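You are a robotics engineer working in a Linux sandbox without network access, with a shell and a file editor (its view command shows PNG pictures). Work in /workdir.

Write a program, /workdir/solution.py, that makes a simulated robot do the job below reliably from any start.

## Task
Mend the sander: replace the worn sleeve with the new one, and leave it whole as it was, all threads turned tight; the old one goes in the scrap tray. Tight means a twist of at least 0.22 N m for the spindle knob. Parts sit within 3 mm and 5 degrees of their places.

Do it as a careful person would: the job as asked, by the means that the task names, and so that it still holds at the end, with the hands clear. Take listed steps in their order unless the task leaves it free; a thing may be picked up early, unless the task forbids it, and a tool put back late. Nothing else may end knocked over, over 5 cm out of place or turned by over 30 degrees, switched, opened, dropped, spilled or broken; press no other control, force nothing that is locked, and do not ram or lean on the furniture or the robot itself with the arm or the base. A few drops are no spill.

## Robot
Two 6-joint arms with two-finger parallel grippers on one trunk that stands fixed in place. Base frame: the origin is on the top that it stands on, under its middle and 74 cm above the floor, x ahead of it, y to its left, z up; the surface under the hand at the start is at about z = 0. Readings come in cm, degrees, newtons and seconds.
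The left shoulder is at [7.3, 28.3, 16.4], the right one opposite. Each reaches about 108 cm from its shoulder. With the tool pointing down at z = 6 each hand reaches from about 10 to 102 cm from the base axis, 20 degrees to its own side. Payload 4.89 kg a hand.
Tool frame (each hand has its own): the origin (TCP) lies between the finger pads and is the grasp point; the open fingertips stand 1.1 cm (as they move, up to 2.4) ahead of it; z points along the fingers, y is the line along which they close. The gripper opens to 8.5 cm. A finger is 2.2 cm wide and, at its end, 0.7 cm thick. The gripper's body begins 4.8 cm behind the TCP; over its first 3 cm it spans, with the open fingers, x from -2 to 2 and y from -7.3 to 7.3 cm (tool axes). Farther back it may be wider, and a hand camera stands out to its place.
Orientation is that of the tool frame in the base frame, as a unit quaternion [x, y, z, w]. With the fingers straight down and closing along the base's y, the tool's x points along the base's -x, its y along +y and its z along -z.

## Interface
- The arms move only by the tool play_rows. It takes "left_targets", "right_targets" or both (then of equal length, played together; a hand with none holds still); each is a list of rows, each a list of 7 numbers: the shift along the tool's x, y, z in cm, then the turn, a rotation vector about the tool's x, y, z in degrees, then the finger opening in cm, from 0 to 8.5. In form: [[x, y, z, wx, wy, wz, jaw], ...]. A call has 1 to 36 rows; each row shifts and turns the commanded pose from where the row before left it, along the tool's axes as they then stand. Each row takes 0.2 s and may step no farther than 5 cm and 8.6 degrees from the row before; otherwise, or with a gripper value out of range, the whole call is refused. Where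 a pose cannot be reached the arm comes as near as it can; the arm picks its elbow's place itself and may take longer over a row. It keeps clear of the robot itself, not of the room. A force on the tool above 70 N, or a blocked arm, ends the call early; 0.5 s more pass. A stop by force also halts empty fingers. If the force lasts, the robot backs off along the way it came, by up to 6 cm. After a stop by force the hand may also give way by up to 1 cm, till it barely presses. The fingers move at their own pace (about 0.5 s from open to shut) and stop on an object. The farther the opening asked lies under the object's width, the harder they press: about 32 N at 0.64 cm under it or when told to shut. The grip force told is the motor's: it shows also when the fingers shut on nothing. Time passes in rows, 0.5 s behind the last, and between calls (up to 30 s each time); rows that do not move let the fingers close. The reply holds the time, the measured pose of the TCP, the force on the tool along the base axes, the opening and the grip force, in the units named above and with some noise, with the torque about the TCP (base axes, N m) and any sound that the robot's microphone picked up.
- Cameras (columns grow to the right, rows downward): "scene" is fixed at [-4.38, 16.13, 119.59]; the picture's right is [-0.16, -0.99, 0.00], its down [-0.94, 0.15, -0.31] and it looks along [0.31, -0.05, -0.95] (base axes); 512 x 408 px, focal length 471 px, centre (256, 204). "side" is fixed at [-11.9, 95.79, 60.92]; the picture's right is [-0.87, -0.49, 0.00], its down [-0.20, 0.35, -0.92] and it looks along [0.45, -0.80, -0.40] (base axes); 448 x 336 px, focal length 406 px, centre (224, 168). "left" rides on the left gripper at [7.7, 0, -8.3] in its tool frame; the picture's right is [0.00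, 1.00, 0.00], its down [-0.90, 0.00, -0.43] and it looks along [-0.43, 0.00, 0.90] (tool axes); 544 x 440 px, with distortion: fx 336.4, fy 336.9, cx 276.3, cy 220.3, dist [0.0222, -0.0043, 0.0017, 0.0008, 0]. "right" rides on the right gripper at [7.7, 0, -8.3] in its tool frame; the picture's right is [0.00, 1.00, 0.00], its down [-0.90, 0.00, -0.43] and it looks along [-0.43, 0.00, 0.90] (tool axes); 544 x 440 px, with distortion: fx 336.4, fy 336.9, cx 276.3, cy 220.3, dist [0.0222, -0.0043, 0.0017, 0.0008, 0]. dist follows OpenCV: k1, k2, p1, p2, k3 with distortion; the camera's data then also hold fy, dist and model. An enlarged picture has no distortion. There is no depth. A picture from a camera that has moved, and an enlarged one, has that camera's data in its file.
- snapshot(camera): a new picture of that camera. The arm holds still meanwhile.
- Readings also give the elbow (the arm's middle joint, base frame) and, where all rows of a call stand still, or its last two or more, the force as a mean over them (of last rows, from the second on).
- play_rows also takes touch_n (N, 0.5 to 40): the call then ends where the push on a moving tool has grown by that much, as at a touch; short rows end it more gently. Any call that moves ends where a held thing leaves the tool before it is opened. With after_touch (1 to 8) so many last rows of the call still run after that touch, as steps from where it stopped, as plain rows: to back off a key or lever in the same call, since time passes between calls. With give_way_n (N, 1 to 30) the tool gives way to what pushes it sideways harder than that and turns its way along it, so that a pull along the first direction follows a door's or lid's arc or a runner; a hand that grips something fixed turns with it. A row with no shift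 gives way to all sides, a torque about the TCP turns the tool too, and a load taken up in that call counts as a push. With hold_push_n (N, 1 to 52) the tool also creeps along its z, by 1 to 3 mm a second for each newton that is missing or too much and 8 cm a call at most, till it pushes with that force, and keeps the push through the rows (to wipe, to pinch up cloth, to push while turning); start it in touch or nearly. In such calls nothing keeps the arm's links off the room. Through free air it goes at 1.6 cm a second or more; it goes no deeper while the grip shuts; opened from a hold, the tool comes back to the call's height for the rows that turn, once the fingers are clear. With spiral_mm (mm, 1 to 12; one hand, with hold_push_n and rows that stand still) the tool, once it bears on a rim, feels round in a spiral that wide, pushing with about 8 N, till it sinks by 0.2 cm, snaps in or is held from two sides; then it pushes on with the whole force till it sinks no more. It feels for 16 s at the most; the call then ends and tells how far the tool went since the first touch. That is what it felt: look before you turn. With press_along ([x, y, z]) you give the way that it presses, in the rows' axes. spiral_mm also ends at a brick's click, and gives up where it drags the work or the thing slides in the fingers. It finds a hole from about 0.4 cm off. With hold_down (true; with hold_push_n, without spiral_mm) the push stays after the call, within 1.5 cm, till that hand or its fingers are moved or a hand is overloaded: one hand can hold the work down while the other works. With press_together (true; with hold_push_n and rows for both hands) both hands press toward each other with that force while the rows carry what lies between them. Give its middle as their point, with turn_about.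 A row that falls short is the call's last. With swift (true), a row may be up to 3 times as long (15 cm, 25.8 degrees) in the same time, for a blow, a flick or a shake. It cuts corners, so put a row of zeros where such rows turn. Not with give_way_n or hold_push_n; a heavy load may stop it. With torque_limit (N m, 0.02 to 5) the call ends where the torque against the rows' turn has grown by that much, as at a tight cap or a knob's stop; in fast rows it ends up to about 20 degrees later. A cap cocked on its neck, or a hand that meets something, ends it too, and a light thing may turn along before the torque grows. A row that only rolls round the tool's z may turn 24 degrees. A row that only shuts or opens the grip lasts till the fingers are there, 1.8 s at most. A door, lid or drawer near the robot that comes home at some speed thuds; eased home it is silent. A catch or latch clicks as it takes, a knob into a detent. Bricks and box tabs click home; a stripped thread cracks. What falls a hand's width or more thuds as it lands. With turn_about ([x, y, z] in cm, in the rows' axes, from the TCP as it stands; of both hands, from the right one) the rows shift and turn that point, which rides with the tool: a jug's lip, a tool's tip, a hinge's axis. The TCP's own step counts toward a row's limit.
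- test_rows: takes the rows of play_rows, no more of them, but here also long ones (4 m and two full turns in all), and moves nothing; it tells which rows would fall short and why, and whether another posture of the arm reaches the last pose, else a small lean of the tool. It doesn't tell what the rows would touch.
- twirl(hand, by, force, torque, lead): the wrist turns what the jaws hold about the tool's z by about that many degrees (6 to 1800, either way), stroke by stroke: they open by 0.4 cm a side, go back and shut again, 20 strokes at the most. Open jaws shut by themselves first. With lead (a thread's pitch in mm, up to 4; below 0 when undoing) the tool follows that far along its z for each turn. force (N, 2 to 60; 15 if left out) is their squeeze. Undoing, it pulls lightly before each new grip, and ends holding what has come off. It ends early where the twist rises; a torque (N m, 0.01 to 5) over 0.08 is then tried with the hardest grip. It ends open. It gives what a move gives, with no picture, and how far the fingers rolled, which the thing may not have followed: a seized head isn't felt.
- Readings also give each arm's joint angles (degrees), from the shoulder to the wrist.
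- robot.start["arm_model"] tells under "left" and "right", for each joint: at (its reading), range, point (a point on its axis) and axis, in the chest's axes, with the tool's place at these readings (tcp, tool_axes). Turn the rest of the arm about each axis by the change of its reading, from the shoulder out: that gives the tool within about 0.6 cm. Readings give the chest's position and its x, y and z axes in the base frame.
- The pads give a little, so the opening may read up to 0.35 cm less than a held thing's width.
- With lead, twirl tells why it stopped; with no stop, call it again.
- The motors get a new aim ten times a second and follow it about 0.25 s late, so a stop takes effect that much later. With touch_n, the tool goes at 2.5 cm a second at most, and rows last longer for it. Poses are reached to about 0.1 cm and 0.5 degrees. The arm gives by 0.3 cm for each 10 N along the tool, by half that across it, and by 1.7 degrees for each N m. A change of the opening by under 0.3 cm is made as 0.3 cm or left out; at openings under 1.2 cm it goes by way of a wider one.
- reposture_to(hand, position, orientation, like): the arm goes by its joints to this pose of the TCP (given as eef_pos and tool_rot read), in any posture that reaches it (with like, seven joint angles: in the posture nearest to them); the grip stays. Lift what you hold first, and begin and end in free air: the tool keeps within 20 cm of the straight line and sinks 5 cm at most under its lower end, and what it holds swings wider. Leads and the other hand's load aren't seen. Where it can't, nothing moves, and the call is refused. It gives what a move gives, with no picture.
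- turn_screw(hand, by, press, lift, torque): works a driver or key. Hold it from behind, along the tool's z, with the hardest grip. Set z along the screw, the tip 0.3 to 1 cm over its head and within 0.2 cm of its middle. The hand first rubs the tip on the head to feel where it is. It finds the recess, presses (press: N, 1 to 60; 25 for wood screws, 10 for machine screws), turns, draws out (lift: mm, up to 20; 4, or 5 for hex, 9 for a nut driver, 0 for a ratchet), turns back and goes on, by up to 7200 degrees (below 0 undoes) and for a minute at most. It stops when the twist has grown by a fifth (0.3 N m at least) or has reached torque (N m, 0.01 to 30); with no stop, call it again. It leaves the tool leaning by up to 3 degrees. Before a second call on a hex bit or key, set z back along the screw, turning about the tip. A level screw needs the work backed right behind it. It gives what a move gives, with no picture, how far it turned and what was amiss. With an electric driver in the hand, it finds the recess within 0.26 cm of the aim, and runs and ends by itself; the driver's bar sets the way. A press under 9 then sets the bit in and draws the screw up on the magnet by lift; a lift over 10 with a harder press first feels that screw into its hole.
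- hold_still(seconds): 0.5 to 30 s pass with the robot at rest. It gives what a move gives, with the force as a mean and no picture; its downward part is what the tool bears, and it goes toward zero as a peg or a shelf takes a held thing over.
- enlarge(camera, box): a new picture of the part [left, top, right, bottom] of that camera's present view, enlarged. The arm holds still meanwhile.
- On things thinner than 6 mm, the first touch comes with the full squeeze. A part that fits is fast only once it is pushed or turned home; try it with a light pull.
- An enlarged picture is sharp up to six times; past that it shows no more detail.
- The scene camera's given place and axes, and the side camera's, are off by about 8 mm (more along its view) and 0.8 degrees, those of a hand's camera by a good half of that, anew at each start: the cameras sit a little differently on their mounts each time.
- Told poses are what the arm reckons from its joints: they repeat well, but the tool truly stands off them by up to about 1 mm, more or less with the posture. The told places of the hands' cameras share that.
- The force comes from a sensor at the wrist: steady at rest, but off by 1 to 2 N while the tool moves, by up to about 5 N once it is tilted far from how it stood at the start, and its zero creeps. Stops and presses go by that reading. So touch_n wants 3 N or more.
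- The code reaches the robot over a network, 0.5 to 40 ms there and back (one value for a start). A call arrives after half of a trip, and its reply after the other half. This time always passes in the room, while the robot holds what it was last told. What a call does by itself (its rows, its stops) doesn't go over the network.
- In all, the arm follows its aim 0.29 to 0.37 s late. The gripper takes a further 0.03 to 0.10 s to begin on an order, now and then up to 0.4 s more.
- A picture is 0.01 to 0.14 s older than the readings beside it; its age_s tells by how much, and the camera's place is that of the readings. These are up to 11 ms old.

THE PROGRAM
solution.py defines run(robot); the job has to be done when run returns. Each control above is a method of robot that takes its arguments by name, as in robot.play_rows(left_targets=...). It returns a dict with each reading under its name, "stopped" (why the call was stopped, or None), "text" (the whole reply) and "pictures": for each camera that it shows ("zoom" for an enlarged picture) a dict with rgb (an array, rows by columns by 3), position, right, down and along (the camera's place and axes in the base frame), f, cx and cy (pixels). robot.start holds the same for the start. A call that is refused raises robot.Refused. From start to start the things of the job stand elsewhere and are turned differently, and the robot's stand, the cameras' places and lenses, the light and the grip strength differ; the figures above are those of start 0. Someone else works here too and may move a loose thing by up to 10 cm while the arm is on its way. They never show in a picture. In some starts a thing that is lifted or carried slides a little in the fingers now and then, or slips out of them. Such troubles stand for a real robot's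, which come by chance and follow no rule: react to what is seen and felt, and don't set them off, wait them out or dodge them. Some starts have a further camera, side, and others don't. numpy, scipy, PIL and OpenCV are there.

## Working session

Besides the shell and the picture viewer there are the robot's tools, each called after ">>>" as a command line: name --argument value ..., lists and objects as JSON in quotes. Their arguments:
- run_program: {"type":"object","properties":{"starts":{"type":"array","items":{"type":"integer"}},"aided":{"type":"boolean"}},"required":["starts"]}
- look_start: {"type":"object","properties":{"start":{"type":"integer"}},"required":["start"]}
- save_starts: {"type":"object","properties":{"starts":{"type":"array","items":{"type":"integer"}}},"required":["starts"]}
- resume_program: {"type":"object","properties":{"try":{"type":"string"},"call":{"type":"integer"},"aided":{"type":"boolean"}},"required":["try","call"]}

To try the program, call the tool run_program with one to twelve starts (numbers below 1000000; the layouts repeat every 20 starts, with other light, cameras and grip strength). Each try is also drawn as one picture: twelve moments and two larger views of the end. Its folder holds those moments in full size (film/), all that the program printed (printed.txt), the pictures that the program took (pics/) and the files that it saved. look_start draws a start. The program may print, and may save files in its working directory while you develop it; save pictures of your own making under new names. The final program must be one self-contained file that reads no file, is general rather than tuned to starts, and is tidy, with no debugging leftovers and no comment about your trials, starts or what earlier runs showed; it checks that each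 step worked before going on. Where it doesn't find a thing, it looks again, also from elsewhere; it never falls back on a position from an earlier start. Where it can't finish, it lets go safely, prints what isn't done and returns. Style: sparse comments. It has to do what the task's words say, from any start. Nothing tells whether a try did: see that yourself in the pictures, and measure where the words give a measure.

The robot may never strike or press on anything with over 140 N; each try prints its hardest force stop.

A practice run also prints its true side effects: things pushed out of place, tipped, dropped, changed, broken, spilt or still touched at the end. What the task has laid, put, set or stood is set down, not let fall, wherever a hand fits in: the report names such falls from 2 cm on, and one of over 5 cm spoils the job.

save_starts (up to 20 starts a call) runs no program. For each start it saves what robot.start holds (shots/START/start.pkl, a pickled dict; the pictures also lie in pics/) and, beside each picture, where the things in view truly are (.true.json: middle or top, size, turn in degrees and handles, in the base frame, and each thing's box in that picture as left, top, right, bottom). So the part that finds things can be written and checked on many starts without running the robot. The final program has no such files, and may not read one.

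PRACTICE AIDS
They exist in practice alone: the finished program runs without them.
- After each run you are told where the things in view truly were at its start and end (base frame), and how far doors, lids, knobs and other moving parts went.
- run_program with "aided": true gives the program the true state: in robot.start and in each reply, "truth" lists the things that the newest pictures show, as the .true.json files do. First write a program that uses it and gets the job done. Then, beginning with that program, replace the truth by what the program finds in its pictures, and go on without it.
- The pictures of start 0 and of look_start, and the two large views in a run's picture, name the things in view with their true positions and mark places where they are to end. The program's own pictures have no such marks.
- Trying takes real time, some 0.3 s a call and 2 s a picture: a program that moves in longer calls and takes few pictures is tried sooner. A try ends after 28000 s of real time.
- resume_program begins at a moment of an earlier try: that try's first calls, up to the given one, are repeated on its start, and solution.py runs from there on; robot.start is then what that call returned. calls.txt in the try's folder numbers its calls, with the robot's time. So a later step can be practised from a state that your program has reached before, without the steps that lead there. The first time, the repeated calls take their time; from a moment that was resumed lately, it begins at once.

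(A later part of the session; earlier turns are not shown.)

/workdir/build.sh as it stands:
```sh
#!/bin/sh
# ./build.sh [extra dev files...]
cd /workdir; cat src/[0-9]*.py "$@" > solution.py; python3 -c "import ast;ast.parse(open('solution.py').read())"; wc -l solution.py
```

View /workdir/runs/028_start63/film.png

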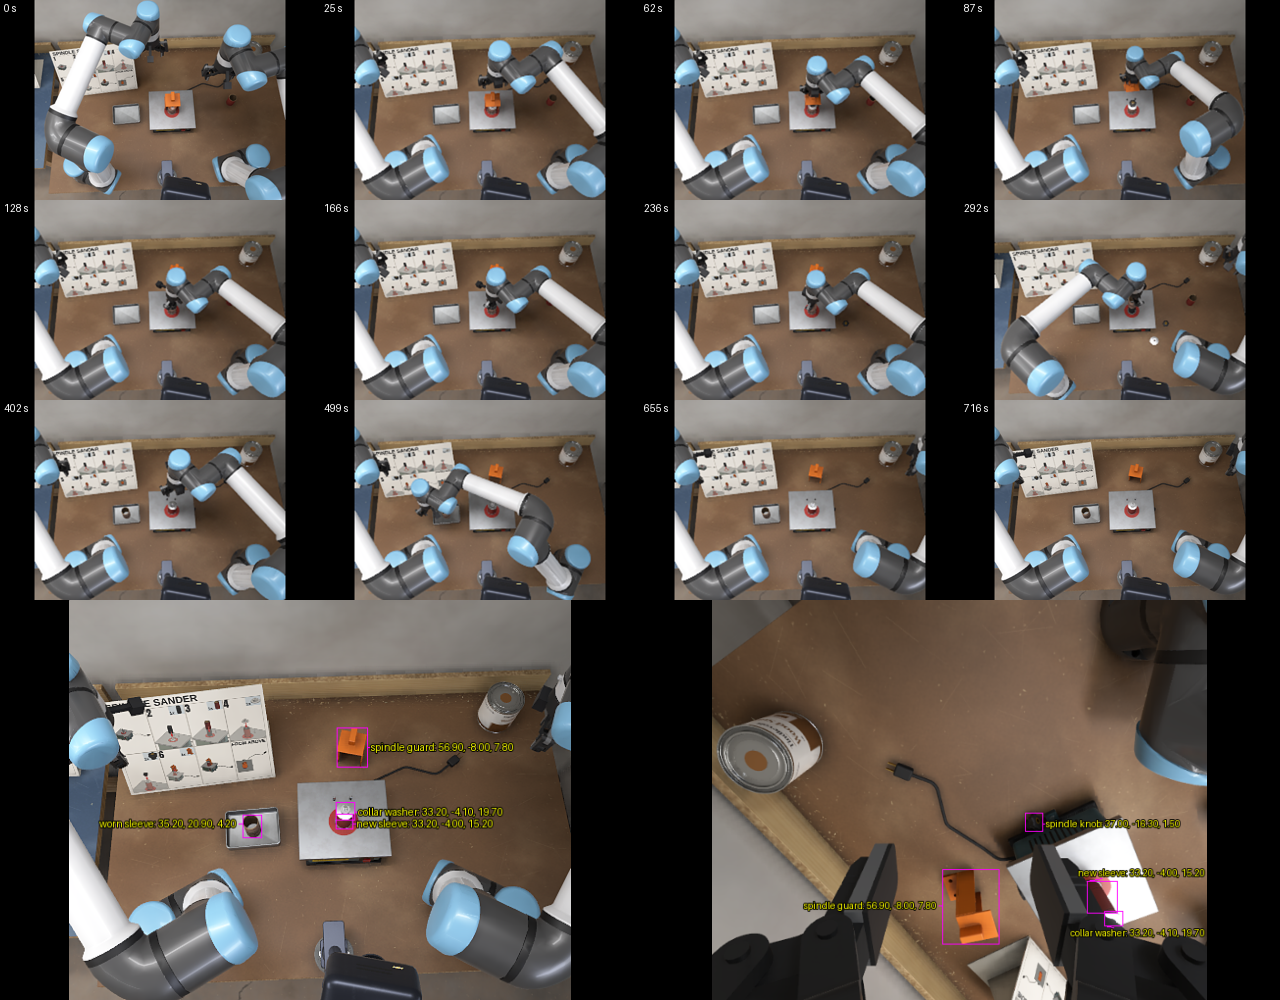

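```bash
cd /workdir && for r in 63 69 71; do echo "== $r"; grep -E "roomiest|DROP|PRINT|cannot" runs/028_start$r/log.txt | awk '/DROP (knob|worn)/{f=1} f' | cut -c1-150 | head -24; done
```

```text
== 63
 391.7 DROP knob at [33.36 -4.12 27.45]
 391.7 PRINT knob: injected drop at [33. -4. 24.]; trying again
 481.0    #439 cannot right hand would fall short: row 1, 2 (row 1: joint 3 at its end (1 is at the shoulder); short by 8.5 cm and 0.0 degrees; anothe
 490.3    #444 cannot right hand would fall short: row 3, 4 (row 3: joint 3 at its end (1 is at the shoulder); short by 4.2 cm and 2.0 degrees; anothe
 504.1    #454 cannot right hand would fall short: row 2, 3 (row 2: joint 3 at its end (1 is at the shoulder); short by 3.0 cm and 0.0 degrees; anothe
 544.5   roomiest right knob 36 map 15 None
 544.5   roomiest right knob 36 map 16 None
 544.5   roomiest right knob 36 map 17 None
 544.5   roomiest right knob 36 map 18 None
 544.5   roomiest right knob 36 map 19 None
 544.5   roomiest right knob 36 map 20 None
 551.9   roomiest left knob 36 map 21 None
 551.9   roomiest left knob 36 map 22 None
 551.9   roomiest left knob 36 map 23 None
 551.9   roomiest left knob 36 map 24 None
 551.9   roomiest left knob 36 map 25 None
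 551.9   roomiest left knob 36 map 26 None
 551.9 PRINT knob: the hands find no way to it; trying again
 571.5   roomiest right knob 36 map 27 None
 571.5   roomiest right knob 36 map 28 None
 571.5   roomiest right knob 36 map 29 None
 571.5   roomiest right knob 36 map 30 None
 571.5   roomiest right knob 36 map 31 None
 571.5   roomiest right knob 36 map 32 None
== 69
 191.7 DROP knob at [31.2  -7.94 18.89]
 191.7 PRINT knob: injected drop at [31. -8. 16.]; trying again
 280.7    #231 cannot right hand would fall short: row 1, 2 (row 1: joint 3 at its end (1 is at the shoulder); short by 3.8 cm and 0.0 degrees; anothe
 329.1    #258 cannot right hand would fall short: row 5 (row 5: the arm would meet the other arm; short by 7.6 cm and 0.0 degrees; no clear posture r
 329.1    #259 cannot right hand would fall short: row 5 (row 5: the arm would meet the other arm; short by 7.6 cm and 0.0 degrees; no clear posture r
 329.1    #260 cannot right hand would fall short: row 5 (row 5: the arm would meet the other arm; short by 7.6 cm and 0.0 degrees; no clear posture r
 329.1    #261 cannot right hand would fall short: row 12, 13, 14 (row 12: the arm would meet the other arm; short by 0.7 cm and 1.0 degrees; no clear
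 329.1    #262 cannot right hand would fall short: row 6 (row 6: the arm would meet the other arm; short by 5.7 cm and 1.0 degrees; no clear posture r
 329.1    #263 cannot right hand would fall short: row 6 (row 6: the arm would meet the other arm; short by 5.7 cm and 1.0 degrees; no clear posture r
 329.1    #264 cannot right hand would fall short: row 6 (row 6: the arm would meet the other arm; short by 6.1 cm and 0.0 degrees; no clear posture r
 329.1    #265 cannot right hand would fall short: row 12, 13, 14 (row 12: the arm would meet the other arm; short by 2.8 cm and 3.0 degrees; no clear
 329.1    #266 cannot right hand would fall short: row 4, 5 (row 4: the arm would meet the other arm; short by 1.4 cm and 0.0 degrees; no clear postur
 329.1    #267 cannot right hand would fall short: row 4, 5 (row 4: the arm would meet the other arm; short by 1.4 cm and 0.0 degrees; no clear postur
 329.1    #268 cannot right hand would fall short: row 5 (row 5: the arm would meet the other arm; short by 4.6 cm and 0.0 degrees; no clear posture r
 329.1    #269 cannot right hand would fall short: row 12, 13, 14 (row 12: the arm would meet the other arm; short by 2.2 cm and 0.0 degrees; no clear
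 407.4   roomiest right knob 36 map 3 None
 407.4   roomiest right knob 36 map 4 None
 407.4   roomiest right knob 36 map 5 None
 407.4   roomiest right knob 36 map 6 None
 407.4   roomiest right knob 36 map 7 None
 407.4   roomiest right knob 36 map 8 None
 431.6   roomiest left knob 36 map 9 None
 431.6   roomiest left knob 36 map 10 None
 431.6   roomiest left knob 36 map 11 None
== 71
 261.1 DROP worn sleeve at [24.85 15.19 16.97]
 261.1 PRINT worn sleeve: injected drop at [25. 15.  9.]; trying again
 355.2    #306 cannot left hand would fall short: row 2 (row 2: joint 3 at its end (1 is at the shoulder); short by 3.6 cm and 1.0 degrees; another po
 428.3   roomiest left worn sleeve 36 map 7 None
 428.3   roomiest left worn sleeve 33 map 8 None
 428.3   roomiest left worn sleeve 33 map 9 None
 428.3   roomiest left worn sleeve 36 map 10 None
 428.3   roomiest left worn sleeve 31 map 11 None
 428.3   roomiest left worn sleeve 0 map 12 None
 428.3   roomiest left worn sleeve 36 map 13 None
 428.3   roomiest left worn sleeve 31 map 14 None
 428.3   roomiest left worn sleeve 29 map 15 None
 428.3   roomiest left worn sleeve 36 map 16 None
 435.9   roomiest right worn sleeve 36 map 17 None
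 435.9   roomiest right worn sleeve 33 map 18 None
 435.9   roomiest right worn sleeve 33 map 19 None
 435.9   roomiest right worn sleeve 36 map 20 None
 435.9   roomiest right worn sleeve 31 map 21 None
 435.9   roomiest right worn sleeve 0 map 22 None
 435.9   roomiest right worn sleeve 36 map 23 None
 435.9   roomiest right worn sleeve 31 map 24 None
 435.9   roomiest right worn sleeve 29 map 25 None
 435.9   roomiest right worn sleeve 36 map 26 None
 435.9 PRINT worn sleeve: the hands find no way to it; trying again
```

```bash
cd /workdir && for r in 63 69 71; do grep -E "fit examine" runs/028_start$r/log.txt | awk '$7>0.55' | tail -2 | cut -c1-170; done; ls runs/028_start69/film | tail -3
```

```text
 707.7   fit examine spindle knob v576 sup 0.66 [ 38.16 -15.99   0.93] y-162.4 t61.9 d [-0.02 -0.05  0.01] ERR [ 0.17  0.04 -0.02] tilt 62
 707.7   fit examine spindle knob v576 sup 0.58 [ 38.17 -16.     0.93] y-144.7 t62.0 d [-0.01 -0.05  0.01] ERR [ 0.17  0.04 -0.02] tilt 62
1823.3   fit examine spindle knob v1217 sup 0.19 [ 33.63 -17.49   0.95] y131.1 t61.4 d [-0.13 -0.06  0.03] ERR [-1.09  4.79 -0.1 ] tilt 90
1823.3   fit examine spindle knob v1217 sup 0.23 [ 37.04 -18.06   0.96] y36.3 t60.9 d [0.28 0.19 0.04] ERR [ 3.76  3.79 -0.07] tilt 90
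 652.3   fit examine worn sleeve v490 sup 0.63 [34.05  8.1   2.09] y156.1 t90.6 d [-0.01  0.31 -0.05] ERR [ 0.17 -0.06 -0.05] tilt 90
 652.3   fit examine worn sleeve v490 sup 0.43 [34.12 14.65  2.19] y-112.2 t88.5 d [-0.02  0.09  0.05] ERR [2.29 1.43 0.2 ] tilt 90
09_1244s.png
10_1531s.png
11_1832s.png
```

```bash
cd /workdir && ./build.sh && cmp solution.py dev/clean_0030.py && grep -nE "truth|open\(|pickle|import " solution.py
```

```text
1514 solution.py
2:import contextlib
3:import copy
4:import itertools
5:from collections import namedtuple
7:import cv2
8:import numpy as np
9:from scipy.spatial import ConvexHull
10:from scipy.spatial.transform import Rotation
```

>>> run_program --starts '[100,101,102,103,104,105,106,107,108,109,110,111]'

```text
start 100: the program ran to its end; ended at 500 s after 438 calls; force stops 0; side effects: none; picture: runs/029_start100/film.png
truly, at the start (base frame, cm): new sleeve middle [27.1, -17.9, 3.8], turned -77.0 degrees; collar washer middle [23.2, 6.0, 19.7], turned -90.0 degrees; spindle guard middle [25.9, 6.0, 19.0], turned -90.0 degrees; spindle knob middle [23.2, 6.0, 21.6], turned -90.0 degrees; worn sleeve middle [23.2, 6.0, 15.2], turned -90.0 degrees; scrap top [25.2, 31.0, 0.4], turned -87.0 degrees; leaflet middle [55.3, 41.1, 13.3], turned -85.0 degrees
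truly, at the end (base frame, cm): new sleeve middle [23.1, 5.9, 15.2], turned -46.0 degrees; collar washer middle [23.2, 6.0, 19.7], turned -116.0 degrees; spindle guard middle [26.0, 6.0, 19.0], turned -90.0 degrees; spindle knob middle [23.2, 6.0, 21.6], turned 21.0 degrees; worn sleeve middle [25.2, 31.0, 4.2], turned -42.0 degrees; scrap top [25.2, 31.0, 0.4], turned -87.0 degrees; leaflet middle [55.3, 41.1, 13.3], turned -85.0 degrees
The sander is mended.

start 101: the program ran to its end; ended at 509 s after 434 calls; force stops 0; side effects: none; picture: runs/029_start101/film.png
truly, at the start (base frame, cm): new sleeve middle [38.7, -21.4, 3.8], turned -102.0 degrees; collar washer middle [28.2, -4.0, 19.7], turned -90.0 degrees; spindle guard middle [30.9, -4.0, 19.0], turned -90.0 degrees; spindle knob middle [28.2, -4.0, 21.6], turned -90.0 degrees; worn sleeve middle [28.2, -4.0, 15.2], turned -90.0 degrees; scrap top [30.2, 21.0, 0.4], turned -87.0 degrees; wood stain tin middle [63.7, -53.0, 5.9], turned -54.0 degrees
truly, at the end (base frame, cm): new sleeve middle [28.2, -4.0, 15.2], turned -69.0 degrees; collar washer middle [28.2, -4.0, 19.7], turned -84.0 degrees; spindle guard middle [31.0, -3.9, 19.0], turned -90.0 degrees; spindle knob middle [28.2, -4.0, 21.6], turned 85.0 degrees; worn sleeve middle [30.1, 21.0, 4.2], turned -48.0 degrees; scrap top [30.2, 21.0, 0.4], turned -87.0 degrees; leaflet middle [52.5, 33.8, 13.3], turned -97.0 degrees
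The sander is mended.

start 102: the program ran to its end; ended at 516 s after 463 calls; force stops 0; side effects: none; picture: runs/029_start102/film.png
truly, at the start (base frame, cm): new sleeve middle [19.3, -21.0, 3.8], turned 95.0 degrees; collar washer middle [23.2, 6.0, 19.7], turned -90.0 degrees; spindle guard middle [25.9, 6.0, 19.0], turned -90.0 degrees; spindle knob middle [23.2, 6.0, 21.6], turned -90.0 degrees; worn sleeve middle [23.2, 6.0, 15.2], turned -90.0 degrees; scrap top [25.2, 31.0, 0.4], turned -87.0 degrees; leaflet middle [53.8, 45.9, 13.3], turned -88.0 degrees
truly, at the end (base frame, cm): new sleeve middle [23.2, 6.0, 15.2], turned 129.0 degrees; collar washer middle [23.2, 6.1, 19.7], turned -104.0 degrees; spindle guard middle [25.9, 5.9, 19.0], turned -90.0 degrees; spindle knob middle [23.2, 6.0, 21.6], turned 114.0 degrees; worn sleeve middle [25.2, 31.0, 4.2], turned -11.0 degrees; scrap top [25.2, 31.0, 0.4], turned -87.0 degrees; leaflet middle [53.8, 45.9, 13.3], turned -88.0 degrees
The sander is mended.

start 103: the program ran to its end; ended at 537 s after 481 calls; force stops 0; side effects: none; picture: runs/029_start103/film.png
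truly, at the start (base frame, cm): new sleeve middle [40.6, -38.5, 3.8], turned -49.0 degrees; collar washer middle [33.2, -4.0, 19.7], turned -90.0 degrees; spindle guard middle [35.9, -4.0, 19.0], turned -90.0 degrees; spindle knob middle [33.2, -4.0, 21.6], turned -90.0 degrees; worn sleeve middle [33.2, -4.0, 15.2], turned -90.0 degrees; scrap top [35.2, 21.0, 0.4], turned -87.0 degrees
truly, at the end (base frame, cm): new sleeve middle [33.1, -4.1, 15.2], turned -1.0 degrees; collar washer middle [33.2, -4.1, 19.7], turned -19.0 degrees; spindle guard middle [35.9, -3.9, 19.0], turned -90.0 degrees; spindle knob middle [33.2, -4.0, 21.6], turned 87.0 degrees; worn sleeve middle [35.2, 21.0, 4.2], turned 1.0 degrees; scrap top [35.2, 21.0, 0.4], turned -87.0 degrees
guard: it slipped out of the fingers; trying again
The sander is mended.

start 104: the program ran to its end; ended at 529 s after 460 calls; force stops 0; side effects: none; picture: runs/029_start104/film.png
truly, at the start (base frame, cm): new sleeve middle [42.9, -13.5, 3.8], turned 4.0 degrees; collar washer middle [33.2, 11.0, 19.7], turned -90.0 degrees; spindle guard middle [35.9, 11.0, 19.0], turned -90.0 degrees; spindle knob middle [33.2, 11.0, 21.6], turned -90.0 degrees; worn sleeve middle [33.2, 11.0, 15.2], turned -90.0 degrees; scrap top [35.2, 36.0, 0.4], turned -87.0 degrees; leaflet middle [64.4, 37.5, 13.3], turned -94.0 degrees; scrap tray middle [35.2, 36.0, 1.5], turned -87.0 degrees
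truly, at the end (base frame, cm): new sleeve middle [33.3, 11.0, 15.2], turned 30.0 degrees; collar washer middle [33.3, 11.0, 19.7], turned -100.0 degrees; spindle guard middle [35.9, 11.0, 19.0], turned -90.0 degrees; spindle knob middle [33.2, 11.0, 21.6], turned 97.0 degrees; worn sleeve middle [35.3, 36.0, 4.2], turned -50.0 degrees; scrap top [35.2, 36.0, 0.4], turned -87.0 degrees
knob: it has moved; trying again
The sander is mended.

start 105: the program ran to its end; ended at 546 s after 466 calls; force stops 0; side effects: none; picture: runs/029_start105/film.png
truly, at the start (base frame, cm): new sleeve middle [38.8, -45.2, 3.8], turned -10.0 degrees; collar washer middle [28.2, -9.0, 19.7], turned -90.0 degrees; spindle guard middle [30.9, -9.0, 19.0], turned -90.0 degrees; spindle knob middle [28.2, -9.0, 21.6], turned -90.0 degrees; worn sleeve middle [28.2, -9.0, 15.2], turned -90.0 degrees; scrap top [30.2, 16.0, 0.4], turned -87.0 degrees
truly, at the end (base frame, cm): new sleeve middle [28.2, -9.0, 15.2], turned 49.0 degrees; collar washer middle [28.2, -9.0, 19.7], turned -165.0 degrees; spindle guard middle [30.9, -9.0, 19.0], turned -90.0 degrees; spindle knob middle [28.2, -9.0, 21.6], turned 160.0 degrees; worn sleeve middle [30.2, 16.0, 4.2], turned 0.0 degrees; scrap top [30.2, 16.0, 0.4], turned -87.0 degrees
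new sleeve: it has moved; trying again
The sander is mended.

start 106: the program ran to its end; ended at 663 s after 554 calls; force stops 0; side effects: none; picture: runs/029_start106/film.png
truly, at the start (base frame, cm): new sleeve middle [43.3, -22.8, 3.8], turned -113.0 degrees; collar washer middle [33.2, -4.0, 19.7], turned -90.0 degrees; spindle guard middle [35.9, -4.0, 19.0], turned -90.0 degrees; spindle knob middle [33.2, -4.0, 21.6], turned -90.0 degrees; worn sleeve middle [33.2, -4.0, 15.2], turned -90.0 degrees; scrap top [35.2, 21.0, 0.4], turned -87.0 degrees; leaflet middle [57.9, 30.2, 13.3], turned -78.0 degrees; scrap tray middle [35.2, 21.0, 1.5], turned -87.0 degrees
truly, at the end (base frame, cm): new sleeve middle [33.2, -4.0, 15.2], turned -81.0 degrees; collar washer middle [33.3, -4.0, 19.7], turned 175.0 degrees; spindle guard middle [35.9, -4.0, 19.0], turned -90.0 degrees; spindle knob middle [33.2, -4.0, 21.6], turned 117.0 degrees; worn sleeve middle [35.2, 20.9, 4.2], turned -10.0 degrees
guard: it slipped out of the fingers; trying again
guard: it slipped out of the fingers; trying again
guard: it slipped out of the fingers; trying again
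The sander is mended.

start 107: the program ran to its end; ended at 511 s after 443 calls; force stops 0; side effects: none; picture: runs/029_start107/film.png
truly, at the start (base frame, cm): new sleeve middle [28.6, -15.9, 3.8], turned 172.0 degrees; collar washer middle [33.2, 1.0, 19.7], turned -90.0 degrees; spindle guard middle [35.9, 1.0, 19.0], turned -90.0 degrees; spindle knob middle [33.2, 1.0, 21.6], turned -90.0 degrees; worn sleeve middle [33.2, 1.0, 15.2], turned -90.0 degrees; scrap top [35.2, 26.0, 0.4], turned -87.0 degrees; leaflet middle [62.1, 36.8, 13.3], turned -75.0 degrees; scrap tray middle [35.2, 26.0, 1.5], turned -87.0 degrees
truly, at the end (base frame, cm): new sleeve middle [33.2, 0.9, 15.2], turned -172.0 degrees; collar washer middle [33.2, 1.0, 19.7], turned -129.0 degrees; spindle guard middle [35.9, 0.9, 19.0], turned -90.0 degrees; spindle knob middle [33.2, 1.0, 21.6], turned 133.0 degrees; worn sleeve middle [35.2, 26.0, 4.2], turned -29.0 degrees
The sander is mended.

start 108: the program ran to its end; ended at 532 s after 452 calls; force stops 0; side effects: none; picture: runs/029_start108/film.png
truly, at the start (base frame, cm): new sleeve middle [29.9, -18.4, 3.8], turned -45.0 degrees; collar washer middle [23.2, 1.0, 19.7], turned -90.0 degrees; spindle guard middle [25.9, 1.0, 19.0], turned -90.0 degrees; spindle knob middle [23.2, 1.0, 21.6], turned -90.0 degrees; worn sleeve middle [23.2, 1.0, 15.2], turned -90.0 degrees; scrap top [25.2, 26.0, 0.4], turned -87.0 degrees; leaflet middle [51.2, 30.4, 13.3], turned -80.0 degrees
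truly, at the end (base frame, cm): new sleeve middle [23.2, 0.9, 15.2], turned -14.0 degrees; collar washer middle [23.2, 1.1, 19.7], turned 75.0 degrees; spindle guard middle [25.9, 1.0, 19.0], turned -90.0 degrees; spindle knob middle [23.2, 1.0, 21.6], turned 65.0 degrees; worn sleeve middle [25.1, 26.1, 4.2], turned -45.0 degrees; leaflet middle [51.2, 30.4, 13.3], turned -80.0 degrees
The sander is mended.

start 109: the program ran to its end; ended at 495 s after 464 calls; force stops 0; side effects: none; picture: runs/029_start109/film.png
truly, at the start (base frame, cm): new sleeve middle [14.5, -22.1, 3.8], turned 127.0 degrees; collar washer middle [23.2, -4.0, 19.7], turned -90.0 degrees; spindle guard middle [25.9, -4.0, 19.0], turned -90.0 degrees; spindle knob middle [23.2, -4.0, 21.6], turned -90.0 degrees; worn sleeve middle [23.2, -4.0, 15.2], turned -90.0 degrees; scrap top [25.2, 21.0, 0.4], turned -87.0 degrees; leaflet middle [46.4, 27.5, 13.3], turned -92.0 degrees; wood stain tin middle [58.7, -53.0, 5.9], turned -54.0 degrees
truly, at the end (base frame, cm): new sleeve middle [23.2, -4.1, 15.2], turned 141.0 degrees; collar washer middle [23.3, -4.0, 19.7], turned -61.0 degrees; spindle guard middle [25.9, -4.0, 19.0], turned -91.0 degrees; spindle knob middle [23.2, -4.0, 21.6], turned 92.0 degrees; worn sleeve middle [25.2, 21.0, 4.2], turned -45.0 degrees; scrap top [25.2, 21.0, 0.4], turned -87.0 degrees; leaflet middle [46.4, 27.5, 13.3], turned -92.0 degrees
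The sander is mended.

start 110: the program ran to its end; ended at 535 s after 457 calls; force stops 0; side effects: none; picture: runs/029_start110/film.png
truly, at the start (base frame, cm): new sleeve middle [39.1, -28.4, 3.8], turned 163.0 degrees; collar washer middle [28.2, -4.0, 19.7], turned -90.0 degrees; spindle guard middle [30.9, -4.0, 19.0], turned -90.0 degrees; worn sleeve middle [28.2, -4.0, 15.2], turned -90.0 degrees; scrap top [30.2, 21.0, 0.4], turned -87.0 degrees; wood stain tin middle [63.7, -53.0, 5.9], turned -54.0 degrees
truly, at the end (base frame, cm): new sleeve middle [28.2, -4.0, 15.2], turned -147.0 degrees; collar washer middle [28.2, -4.1, 19.7], turned 180.0 degrees; spindle guard middle [31.0, -4.0, 19.0], turned -90.0 degrees; spindle knob middle [28.2, -4.0, 21.6], turned 91.0 degrees; worn sleeve middle [30.3, 21.0, 4.2], turned -47.0 degrees; scrap top [30.2, 21.0, 0.4], turned -87.0 degrees; leaflet middle [55.1, 33.9, 13.3], turned -87.0 degrees
The sander is mended.

start 111: the program ran to its end; ended at 530 s after 442 calls; force stops 0; side effects: none; picture: runs/029_start111/film.png
truly, at the start (base frame, cm): new sleeve middle [30.1, -21.1, 3.8], turned -37.0 degrees; collar washer middle [23.2, -4.0, 19.7], turned -90.0 degrees; spindle guard middle [25.9, -4.0, 19.0], turned -90.0 degrees; spindle knob middle [23.2, -4.0, 21.6], turned -90.0 degrees; worn sleeve middle [23.2, -4.0, 15.2], turned -90.0 degrees; scrap top [25.2, 21.0, 0.4], turned -87.0 degrees; leaflet middle [45.9, 28.2, 13.3], turned -92.0 degrees
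truly, at the end (base frame, cm): new sleeve middle [23.2, -4.0, 15.2], turned -8.0 degrees; collar washer middle [23.2, -4.0, 19.7], turned -75.0 degrees; spindle guard middle [25.9, -4.0, 19.0], turned -90.0 degrees; spindle knob middle [23.2, -4.0, 21.6], turned -146.0 degrees; worn sleeve middle [25.2, 20.9, 4.2], turned -44.0 degrees; scrap top [25.2, 21.0, 0.4], turned -87.0 degrees; leaflet middle [45.9, 28.2, 13.3], turned -92.0 degrees
The sander is mended.
```

```bash
cd /workdir && cmp solution.py dev/clean_0030.py && ls runs/029_start106 && cat runs/029_start106/printed.txt && head -5 runs/029_start106/calls.txt | cut -c1-260 && grep -n -i -B3 -A2 "left the tool\|slip" runs/029_start106/calls.txt | cut -c1-240 | head -40; echo; grep -n -i -B3 -A2 "left the tool\|slip" runs/029_start103/calls.txt | cut -c1-240 | head
```

```text
calls.txt
film
film.png
pics
printed.txt
solution.py
guard: it slipped out of the fingers; trying again
guard: it slipped out of the fingers; trying again
guard: it slipped out of the fingers; trying again
The sander is mended.
1 0.2 s test_rows
2 1.4 s play_rows
3 3.7 s play_rows
4 3.8 s test_rows
5 4.7 s play_rows
```

View /workdir/runs/029_start106/film.png

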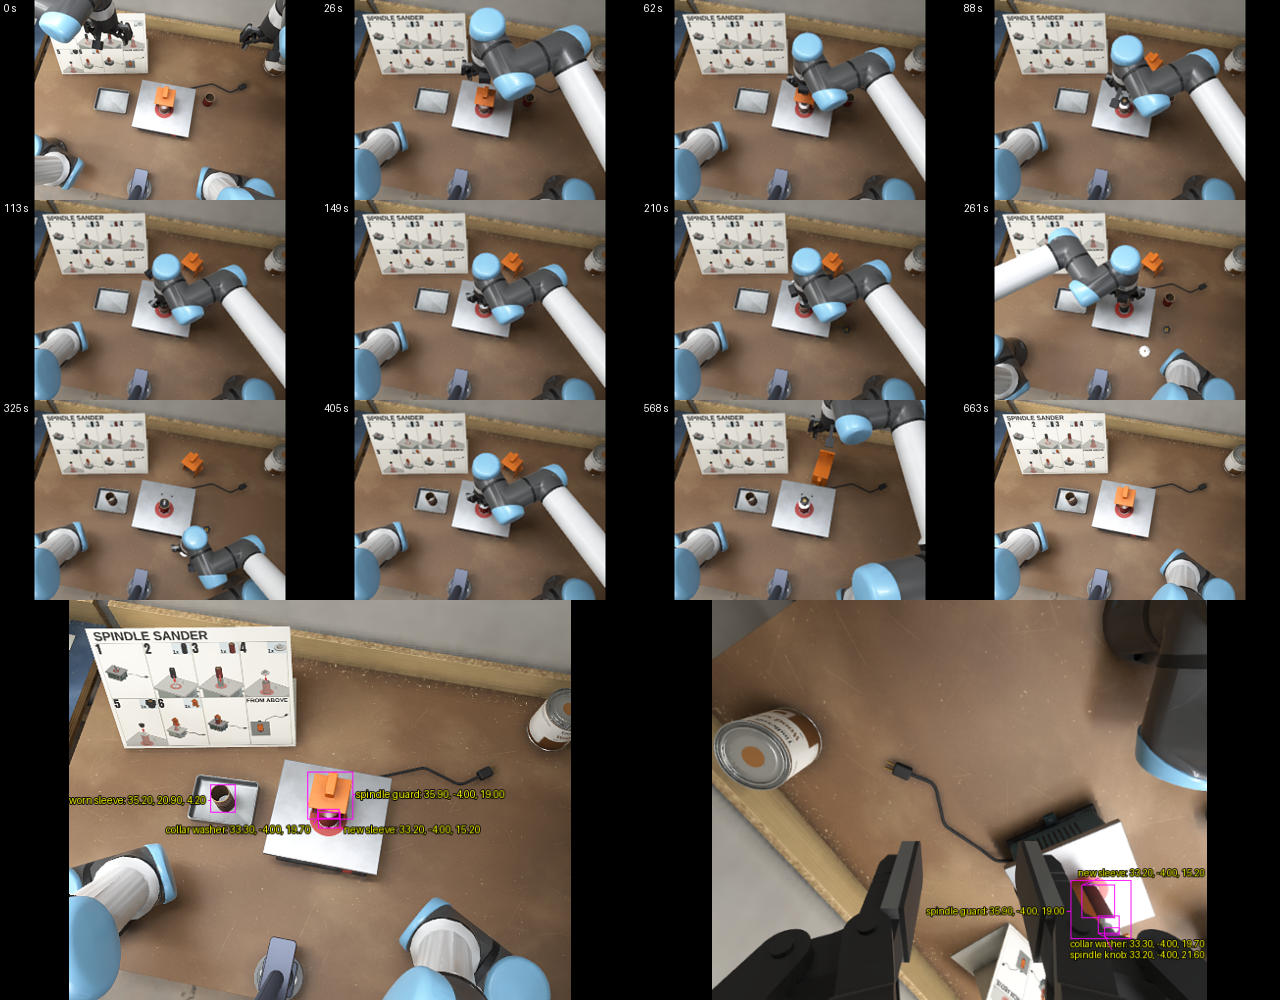

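```bash
cd /workdir && for r in 027_start88 027_start96; do echo "== $r"; grep -B5 "PRINT guard: it slipped" runs/$r/log.txt | grep -v "fit examine" | cut -c1-230; done; echo; echo "natural slips by part, in all runs from 016 on:"; cat runs/0{16,17,18,19,2?}_*/printed.txt 2>/dev/null | grep -E "slipped|empty" | sed -E 's/^[0-9]+s //' | sort | uniq -c; ls -d runs/0{16,17,18,19,2?}_* | wc -l
```

```text
== 027_start88
  61.7 > free_place right
  61.7 < free_place [46.65 -9.64  0.  ] y-30.0 t0.0
  61.7 > set_down right [46.65 -9.64  0.  ] y-30.0 t0.0 pitch -180
  63.0    #58 r n1  p[35.49, 0.94, 30.71] F[-0.1, 0.3, -1.7] M0.000 op1.8 g37.0  
  65.9    #59 r n13  p[46.76, -9.15, 24.72] F[-0.4, 0.0, -0.1] M0.000 op0.0 g29.9 e tool; the commanded pose is now the measured one ['heard: thud']
  65.9 PRINT guard: it slipped out of the fingers; trying again
== 027_start96
 491.0    #438 r n2  p[50.51, 2.13, 17.81] F[0.8, -0.3, -1.8] M0.010 op1.8 g35.1  
 491.0   fit inspect spindle guard v439 sup 0.98 [48.36  2.74  2.  ] y-14.8 t0.2 d [-0.05  0.03 -0.  ] ERR [-0.04  0.05 -0.01] tilt 0
 491.0 > slide_on right
 492.3    #441 r n3  p[50.53, 2.1, 24.86] F[-0.1, -0.4, -1.9] M0.000 op1.8 g34.5  
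 494.0    #442 r n8  p[44.06, 4.58, 29.12] F[-0.3, -0.6, -0.1] M0.010 op0.0 g28.6 e tool; the commanded pose is now the measured one ['heard: thud']
 494.0 PRINT guard: it slipped out of the fingers; trying again
--
 616.1    #548 r n2  p[55.02, 4.33, 17.81] F[0.1, -1.2, -1.3] M0.000 op1.8 g35.4  
 616.1   fit inspect spindle guard v549 sup 0.99 [55.06  2.04  2.06] y90.3 t0.1 d [ 0.01 -0.01  0.02] ERR [0.05 0.07 0.04] tilt 0
 616.1 > slide_on right
 617.5    #551 r n3  p[55.02, 4.34, 24.85] F[0.1, -0.5, -1.7] M0.000 op1.8 g34.9  
 620.3    #552 r n34  p[50.2, 4.95, 24.77] F[0.4, -0.2, -0.4] M0.020 op0.0 g27.3 e tool; the commanded pose is now the measured one ['heard: thud']
 620.3 PRINT guard: it slipped out of the fingers; trying again

natural slips by part, in all runs from 016 on:
     12 guard: it slipped out of the fingers; trying again
      2 guard: the fingers are empty; trying again
      1 knob: the fingers are empty; trying again
      3 new sleeve: it slipped out of the fingers; trying again
      8 washer: it slipped out of the fingers; trying again
      3 washer: the fingers are empty; trying again
      1 worn sleeve: the fingers are empty; trying again
142
```

```bash
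cd /workdir && for r in runs/027_* runs/028_*; do awk -v r=$r '/> screw_in/{f=1;m=0} f&&/ M-?[0-9]/{match($0,/ M-?[0-9.]+/); v=substr($0,RSTART+2,RLENGTH-2)+0; if(v>m)m=v} f&&/> take guard|> take .* guard/{f=0} END{printf "%s %.2f  ", substr(r,6), m}' $r/log.txt; done; echo; grep -il crack runs/02[5-8]_*/log.txt
```

```text
027_start80 0.46  027_start81 0.38  027_start83 0.45  027_start84 0.37  027_start85 0.38  027_start88 0.43  027_start91 0.42  027_start93 0.42  027_start94 0.45  027_start95 0.37  027_start96 0.37  027_start97 0.46  028_start60 0.36  028_start61 0.66  028_start62 0.42  028_start63 0.00  028_start64 0.50  028_start65 0.40  028_start66 0.42  028_start67 0.33  028_start68 0.50  028_start69 0.00  028_start70 0.00  028_start71 0.00  
```

>>> run_program --starts '[112,113,114,115,116,117,118,119,1020,2021,3022,4023]'

```text
start 112: the program ran to its end; ended at 541 s after 482 calls; force stops 0; side effects: none; picture: runs/030_start112/film.png
truly, at the start (base frame, cm): new sleeve middle [17.7, -19.1, 3.8], turned -76.0 degrees; collar washer middle [23.2, 1.0, 19.7], turned -90.0 degrees; spindle guard middle [25.9, 1.0, 19.0], turned -90.0 degrees; spindle knob middle [23.2, 1.0, 21.6], turned -90.0 degrees; worn sleeve middle [23.2, 1.0, 15.2], turned -90.0 degrees; scrap top [25.2, 26.0, 0.4], turned -87.0 degrees
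truly, at the end (base frame, cm): new sleeve middle [23.2, 0.9, 15.2], turned -91.0 degrees; collar washer middle [23.2, 1.0, 19.7], turned -105.0 degrees; spindle guard middle [25.9, 0.9, 19.0], turned -90.0 degrees; spindle knob middle [23.2, 1.0, 21.6], turned 115.0 degrees; worn sleeve middle [25.4, 25.9, 4.2], turned -45.0 degrees; scrap top [25.2, 26.0, 0.4], turned -87.0 degrees; leaflet middle [47.6, 35.9, 13.3], turned -81.0 degrees
new sleeve: it slipped out of the fingers; trying again
The sander is mended.

start 113: the program ran to its end; ended at 525 s after 451 calls; force stops 0; side effects: none; picture: runs/030_start113/film.png
truly, at the start (base frame, cm): new sleeve middle [19.8, -20.7, 3.8], turned -130.0 degrees; collar washer middle [28.2, 6.0, 19.7], turned -90.0 degrees; spindle guard middle [30.9, 6.0, 19.0], turned -90.0 degrees; spindle knob middle [28.2, 6.0, 21.6], turned -90.0 degrees; worn sleeve middle [28.2, 6.0, 15.2], turned -90.0 degrees; scrap top [30.2, 31.0, 0.4], turned -87.0 degrees; leaflet middle [54.7, 45.0, 13.3], turned -86.0 degrees
truly, at the end (base frame, cm): new sleeve middle [28.1, 6.0, 15.2], turned -101.0 degrees; collar washer middle [28.2, 6.0, 19.7], turned -115.0 degrees; spindle guard middle [30.9, 6.0, 19.0], turned -90.0 degrees; spindle knob middle [28.2, 6.0, 21.6], turned 111.0 degrees; worn sleeve middle [30.2, 31.0, 4.2], turned -50.0 degrees; scrap top [30.2, 31.0, 0.4], turned -87.0 degrees; leaflet middle [54.7, 45.0, 13.3], turned -86.0 degrees
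The sander is mended.

start 114: the program ran to its end; ended at 578 s after 497 calls; force stops 0; side effects: none; picture: runs/030_start114/film.png
truly, at the start (base frame, cm): new sleeve middle [19.2, -14.2, 3.8], turned 52.0 degrees; collar washer middle [33.2, -4.0, 19.7], turned -90.0 degrees; spindle guard middle [35.9, -4.0, 19.0], turned -90.0 degrees; spindle knob middle [33.2, -4.0, 21.6], turned -90.0 degrees; worn sleeve middle [33.2, -4.0, 15.2], turned -90.0 degrees; scrap top [35.2, 21.0, 0.4], turned -87.0 degrees
truly, at the end (base frame, cm): new sleeve middle [33.3, -4.0, 15.2], turned 54.0 degrees; collar washer middle [33.2, -4.0, 19.7], turned -99.0 degrees; spindle guard middle [35.9, -4.0, 19.0], turned -90.0 degrees; spindle knob middle [33.2, -4.0, 21.6], turned 56.0 degrees; worn sleeve middle [35.2, 21.0, 4.2], turned -45.0 degrees; scrap top [35.2, 21.0, 0.4], turned -87.0 degrees; leaflet middle [54.0, 33.0, 13.3], turned -93.0 degrees
guard: it slipped out of the fingers; trying again
The sander is mended.

start 115: the program ran to its end; ended at 512 s after 428 calls; force stops 0; side effects: none; picture: runs/030_start115/film.png
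truly, at the start (base frame, cm): new sleeve middle [27.2, -11.9, 3.8], turned 53.0 degrees; collar washer middle [23.2, 6.0, 19.7], turned -90.0 degrees; spindle guard middle [25.9, 6.0, 19.0], turned -90.0 degrees; spindle knob middle [23.2, 6.0, 21.6], turned -90.0 degrees; worn sleeve middle [23.2, 6.0, 15.2], turned -90.0 degrees; scrap top [25.2, 31.0, 0.4], turned -87.0 degrees
truly, at the end (base frame, cm): new sleeve middle [23.2, 5.9, 15.2], turned 67.0 degrees; collar washer middle [23.2, 6.1, 19.7], turned -52.0 degrees; spindle guard middle [26.0, 6.0, 19.0], turned -90.0 degrees; spindle knob middle [23.2, 6.0, 21.6], turned 41.0 degrees; worn sleeve middle [25.3, 31.0, 4.2], turned -30.0 degrees; leaflet middle [44.1, 43.1, 13.3], turned -85.0 degrees
The sander is mended.

start 116: the program ran to its end; ended at 518 s after 439 calls; force stops 0; side effects: none; picture: runs/030_start116/film.png
truly, at the start (base frame, cm): new sleeve middle [33.7, -15.1, 3.8], turned 127.0 degrees; collar washer middle [28.2, 6.0, 19.7], turned -90.0 degrees; spindle guard middle [30.9, 6.0, 19.0], turned -90.0 degrees; spindle knob middle [28.2, 6.0, 21.6], turned -90.0 degrees; worn sleeve middle [28.2, 6.0, 15.2], turned -90.0 degrees; scrap top [30.2, 31.0, 0.4], turned -87.0 degrees
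truly, at the end (base frame, cm): new sleeve middle [28.2, 5.9, 15.2], turned 138.0 degrees; collar washer middle [28.2, 5.9, 19.7], turned 51.0 degrees; spindle guard middle [31.0, 6.0, 19.0], turned -90.0 degrees; spindle knob middle [28.2, 6.0, 21.6], turned 145.0 degrees; worn sleeve middle [30.4, 30.9, 4.2], turned -45.0 degrees; scrap top [30.2, 31.0, 0.4], turned -87.0 degrees; leaflet middle [57.5, 44.8, 13.3], turned -77.0 degrees
new sleeve: it has moved; trying again
The sander is mended.

start 117: the program ran to its end; ended at 518 s after 461 calls; force stops 0; side effects: none; picture: runs/030_start117/film.png
truly, at the start (base frame, cm): new sleeve middle [29.3, -18.2, 3.8], turned 18.0 degrees; collar washer middle [28.2, 11.0, 19.7], turned -90.0 degrees; spindle guard middle [30.9, 11.0, 19.0], turned -90.0 degrees; spindle knob middle [28.2, 11.0, 21.6], turned -90.0 degrees; worn sleeve middle [28.2, 11.0, 15.2], turned -90.0 degrees; scrap top [30.2, 36.0, 0.4], turned -87.0 degrees; leaflet middle [55.3, 45.3, 13.3], turned -106.0 degrees
truly, at the end (base frame, cm): new sleeve middle [28.2, 10.9, 15.2], turned 49.0 degrees; collar washer middle [28.2, 10.9, 19.7], turned -114.0 degrees; spindle guard middle [31.0, 11.0, 19.0], turned -90.0 degrees; spindle knob middle [28.2, 11.0, 21.6], turned 160.0 degrees; worn sleeve middle [30.2, 36.0, 4.2], turned -45.0 degrees; scrap top [30.2, 36.0, 0.4], turned -87.0 degrees; leaflet middle [55.3, 45.3, 13.3], turned -106.0 degrees
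The sander is mended.

start 118: the program ran to its end; ended at 545 s after 473 calls; force stops 0; side effects: none; picture: runs/030_start118/film.png
truly, at the start (base frame, cm): new sleeve middle [28.6, -13.4, 3.8], turned 141.0 degrees; collar washer middle [33.2, 11.0, 19.7], turned -90.0 degrees; spindle guard middle [35.9, 11.0, 19.0], turned -90.0 degrees; spindle knob middle [33.2, 11.0, 21.6], turned -90.0 degrees; worn sleeve middle [33.2, 11.0, 15.2], turned -90.0 degrees; scrap top [35.2, 36.0, 0.4], turned -87.0 degrees
truly, at the end (base frame, cm): new sleeve middle [33.2, 11.0, 15.2], turned 170.0 degrees; collar washer middle [33.2, 11.0, 19.7], turned -160.0 degrees; spindle guard middle [35.9, 11.0, 19.0], turned -90.0 degrees; spindle knob middle [33.2, 11.0, 21.6], turned 82.0 degrees; worn sleeve middle [35.3, 36.0, 4.2], turned -46.0 degrees; scrap top [35.2, 36.0, 0.4], turned -87.0 degrees
knob: it has moved; trying again
The sander is mended.

start 119: the program ran to its end; ended at 524 s after 449 calls; force stops 1, the hardest at 70 N; side effects: none; picture: runs/030_start119/film.png
truly, at the start (base frame, cm): new sleeve middle [34.7, -13.7, 3.8], turned -101.0 degrees; collar washer middle [28.2, 6.0, 19.7], turned -90.0 degrees; spindle guard middle [30.9, 6.0, 19.0], turned -90.0 degrees; spindle knob middle [28.2, 6.0, 21.6], turned -90.0 degrees; worn sleeve middle [28.2, 6.0, 15.2], turned -90.0 degrees; scrap top [30.2, 31.0, 0.4], turned -87.0 degrees; leaflet middle [55.5, 40.3, 13.3], turned -81.0 degrees
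truly, at the end (base frame, cm): new sleeve middle [28.2, 6.0, 15.2], turned -83.0 degrees; collar washer middle [28.2, 6.0, 19.7], turned 28.0 degrees; spindle guard middle [31.0, 6.1, 19.0], turned -90.0 degrees; spindle knob middle [28.2, 6.0, 21.6], turned 108.0 degrees; worn sleeve middle [30.3, 31.1, 4.2], turned -44.0 degrees; scrap top [30.2, 31.0, 0.4], turned -87.0 degrees; leaflet middle [55.5, 40.3, 13.3], turned -81.0 degrees
The sander is mended.

start 1020: the program ran to its end; ended at 496 s after 439 calls; force stops 0; side effects: none; picture: runs/030_start1020/film.png
truly, at the start (base frame, cm): new sleeve middle [27.1, -17.9, 3.8], turned -77.0 degrees; collar washer middle [23.2, 6.0, 19.7], turned -90.0 degrees; spindle guard middle [25.9, 6.0, 19.0], turned -90.0 degrees; spindle knob middle [23.2, 6.0, 21.6], turned -90.0 degrees; worn sleeve middle [23.2, 6.0, 15.2], turned -90.0 degrees; scrap top [25.2, 31.0, 0.4], turned -87.0 degrees
truly, at the end (base frame, cm): new sleeve middle [23.2, 6.0, 15.2], turned -36.0 degrees; collar washer middle [23.3, 6.0, 19.7], turned 156.0 degrees; spindle guard middle [25.9, 6.0, 19.0], turned -90.0 degrees; spindle knob middle [23.2, 6.0, 21.6], turned -129.0 degrees; worn sleeve middle [25.2, 31.0, 4.2], turned -47.0 degrees; scrap top [25.2, 31.0, 0.4], turned -87.0 degrees; leaflet middle [55.3, 41.1, 13.3], turned -85.0 degrees
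The sander is mended.

start 2021: the program ran to its end; ended at 501 s after 429 calls; force stops 0; side effects: none; picture: runs/030_start2021/film.png
truly, at the start (base frame, cm): new sleeve middle [38.7, -21.4, 3.8], turned -102.0 degrees; collar washer middle [28.2, -4.0, 19.7], turned -90.0 degrees; spindle guard middle [30.9, -4.0, 19.0], turned -90.0 degrees; spindle knob middle [28.2, -4.0, 21.6], turned -90.0 degrees; worn sleeve middle [28.2, -4.0, 15.2], turned -90.0 degrees; scrap top [30.2, 21.0, 0.4], turned -87.0 degrees
truly, at the end (base frame, cm): new sleeve middle [28.2, -4.0, 15.2], turned -69.0 degrees; collar washer middle [28.2, -4.0, 19.7], turned -81.0 degrees; spindle guard middle [30.9, -3.9, 19.0], turned -90.0 degrees; spindle knob middle [28.2, -4.0, 21.6], turned 93.0 degrees; worn sleeve middle [30.1, 20.9, 4.2], turned -48.0 degrees; scrap top [30.2, 21.0, 0.4], turned -87.0 degrees; leaflet middle [52.5, 33.8, 13.3], turned -97.0 degrees
The sander is mended.

start 3022: the program ran to its end; ended at 537 s after 473 calls; force stops 0; side effects: none; picture: runs/030_start3022/film.png
truly, at the start (base frame, cm): new sleeve middle [19.3, -21.0, 3.8], turned 95.0 degrees; collar washer middle [23.2, 6.0, 19.7], turned -90.0 degrees; spindle guard middle [25.9, 6.0, 19.0], turned -90.0 degrees; spindle knob middle [23.2, 6.0, 21.6], turned -90.0 degrees; worn sleeve middle [23.2, 6.0, 15.2], turned -90.0 degrees; scrap top [25.2, 31.0, 0.4], turned -87.0 degrees; leaflet middle [53.8, 45.9, 13.3], turned -88.0 degrees
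truly, at the end (base frame, cm): new sleeve middle [23.2, 6.0, 15.2], turned 92.0 degrees; collar washer middle [23.2, 6.1, 19.7], turned -106.0 degrees; spindle guard middle [25.9, 6.1, 19.0], turned -90.0 degrees; spindle knob middle [23.2, 6.0, 21.6], turned 76.0 degrees; worn sleeve middle [25.3, 30.9, 4.2], turned -29.0 degrees; scrap top [25.2, 31.0, 0.4], turned -87.0 degrees; leaflet middle [53.8, 45.9, 13.3], turned -88.0 degrees
new sleeve: it has moved; trying again
The sander is mended.

start 4023: the program ran to its end; ended at 975 s after 5639 calls; force stops 0; side effects: none; picture: runs/030_start4023/film.png
truly, at the start (base frame, cm): new sleeve middle [40.6, -38.6, 3.8], turned -49.0 degrees; collar washer middle [33.2, -4.0, 19.7], turned -90.0 degrees; spindle guard middle [35.9, -4.0, 19.0], turned -90.0 degrees; spindle knob middle [33.2, -4.0, 21.6], turned -90.0 degrees; worn sleeve middle [33.2, -4.0, 15.2], turned -90.0 degrees; scrap top [35.2, 21.0, 0.4], turned -87.0 degrees; scrap tray middle [35.2, 21.0, 1.5], turned -87.0 degrees
truly, at the end (base frame, cm): new sleeve middle [33.2, -4.0, 15.2], turned 12.0 degrees; collar washer middle [33.2, -4.1, 19.7], turned -140.0 degrees; spindle guard middle [58.1, -5.9, 7.8], turned -104.0 degrees; spindle knob middle [23.2, -18.0, 1.2], turned -36.0 degrees; worn sleeve middle [35.3, 21.0, 4.2], turned -61.0 degrees; scrap top [35.2, 21.0, 0.4], turned -87.0 degrees
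knob: it has moved; trying again
knob: the hands find no way to it; trying again
knob: the hands find no way to it; trying again
knob: the hands find no way to it; trying again
knob: the hands find no way to it; trying again
knob: the hands find no way to it; trying again
knob: the hands find no way to it; trying again
knob: the hands find no way to it; trying again
knob: the hands find no way to it; trying again
knob: the hands find no way to it; trying again
Not done: fit the knob and what follows (the knob could not be handled).
```

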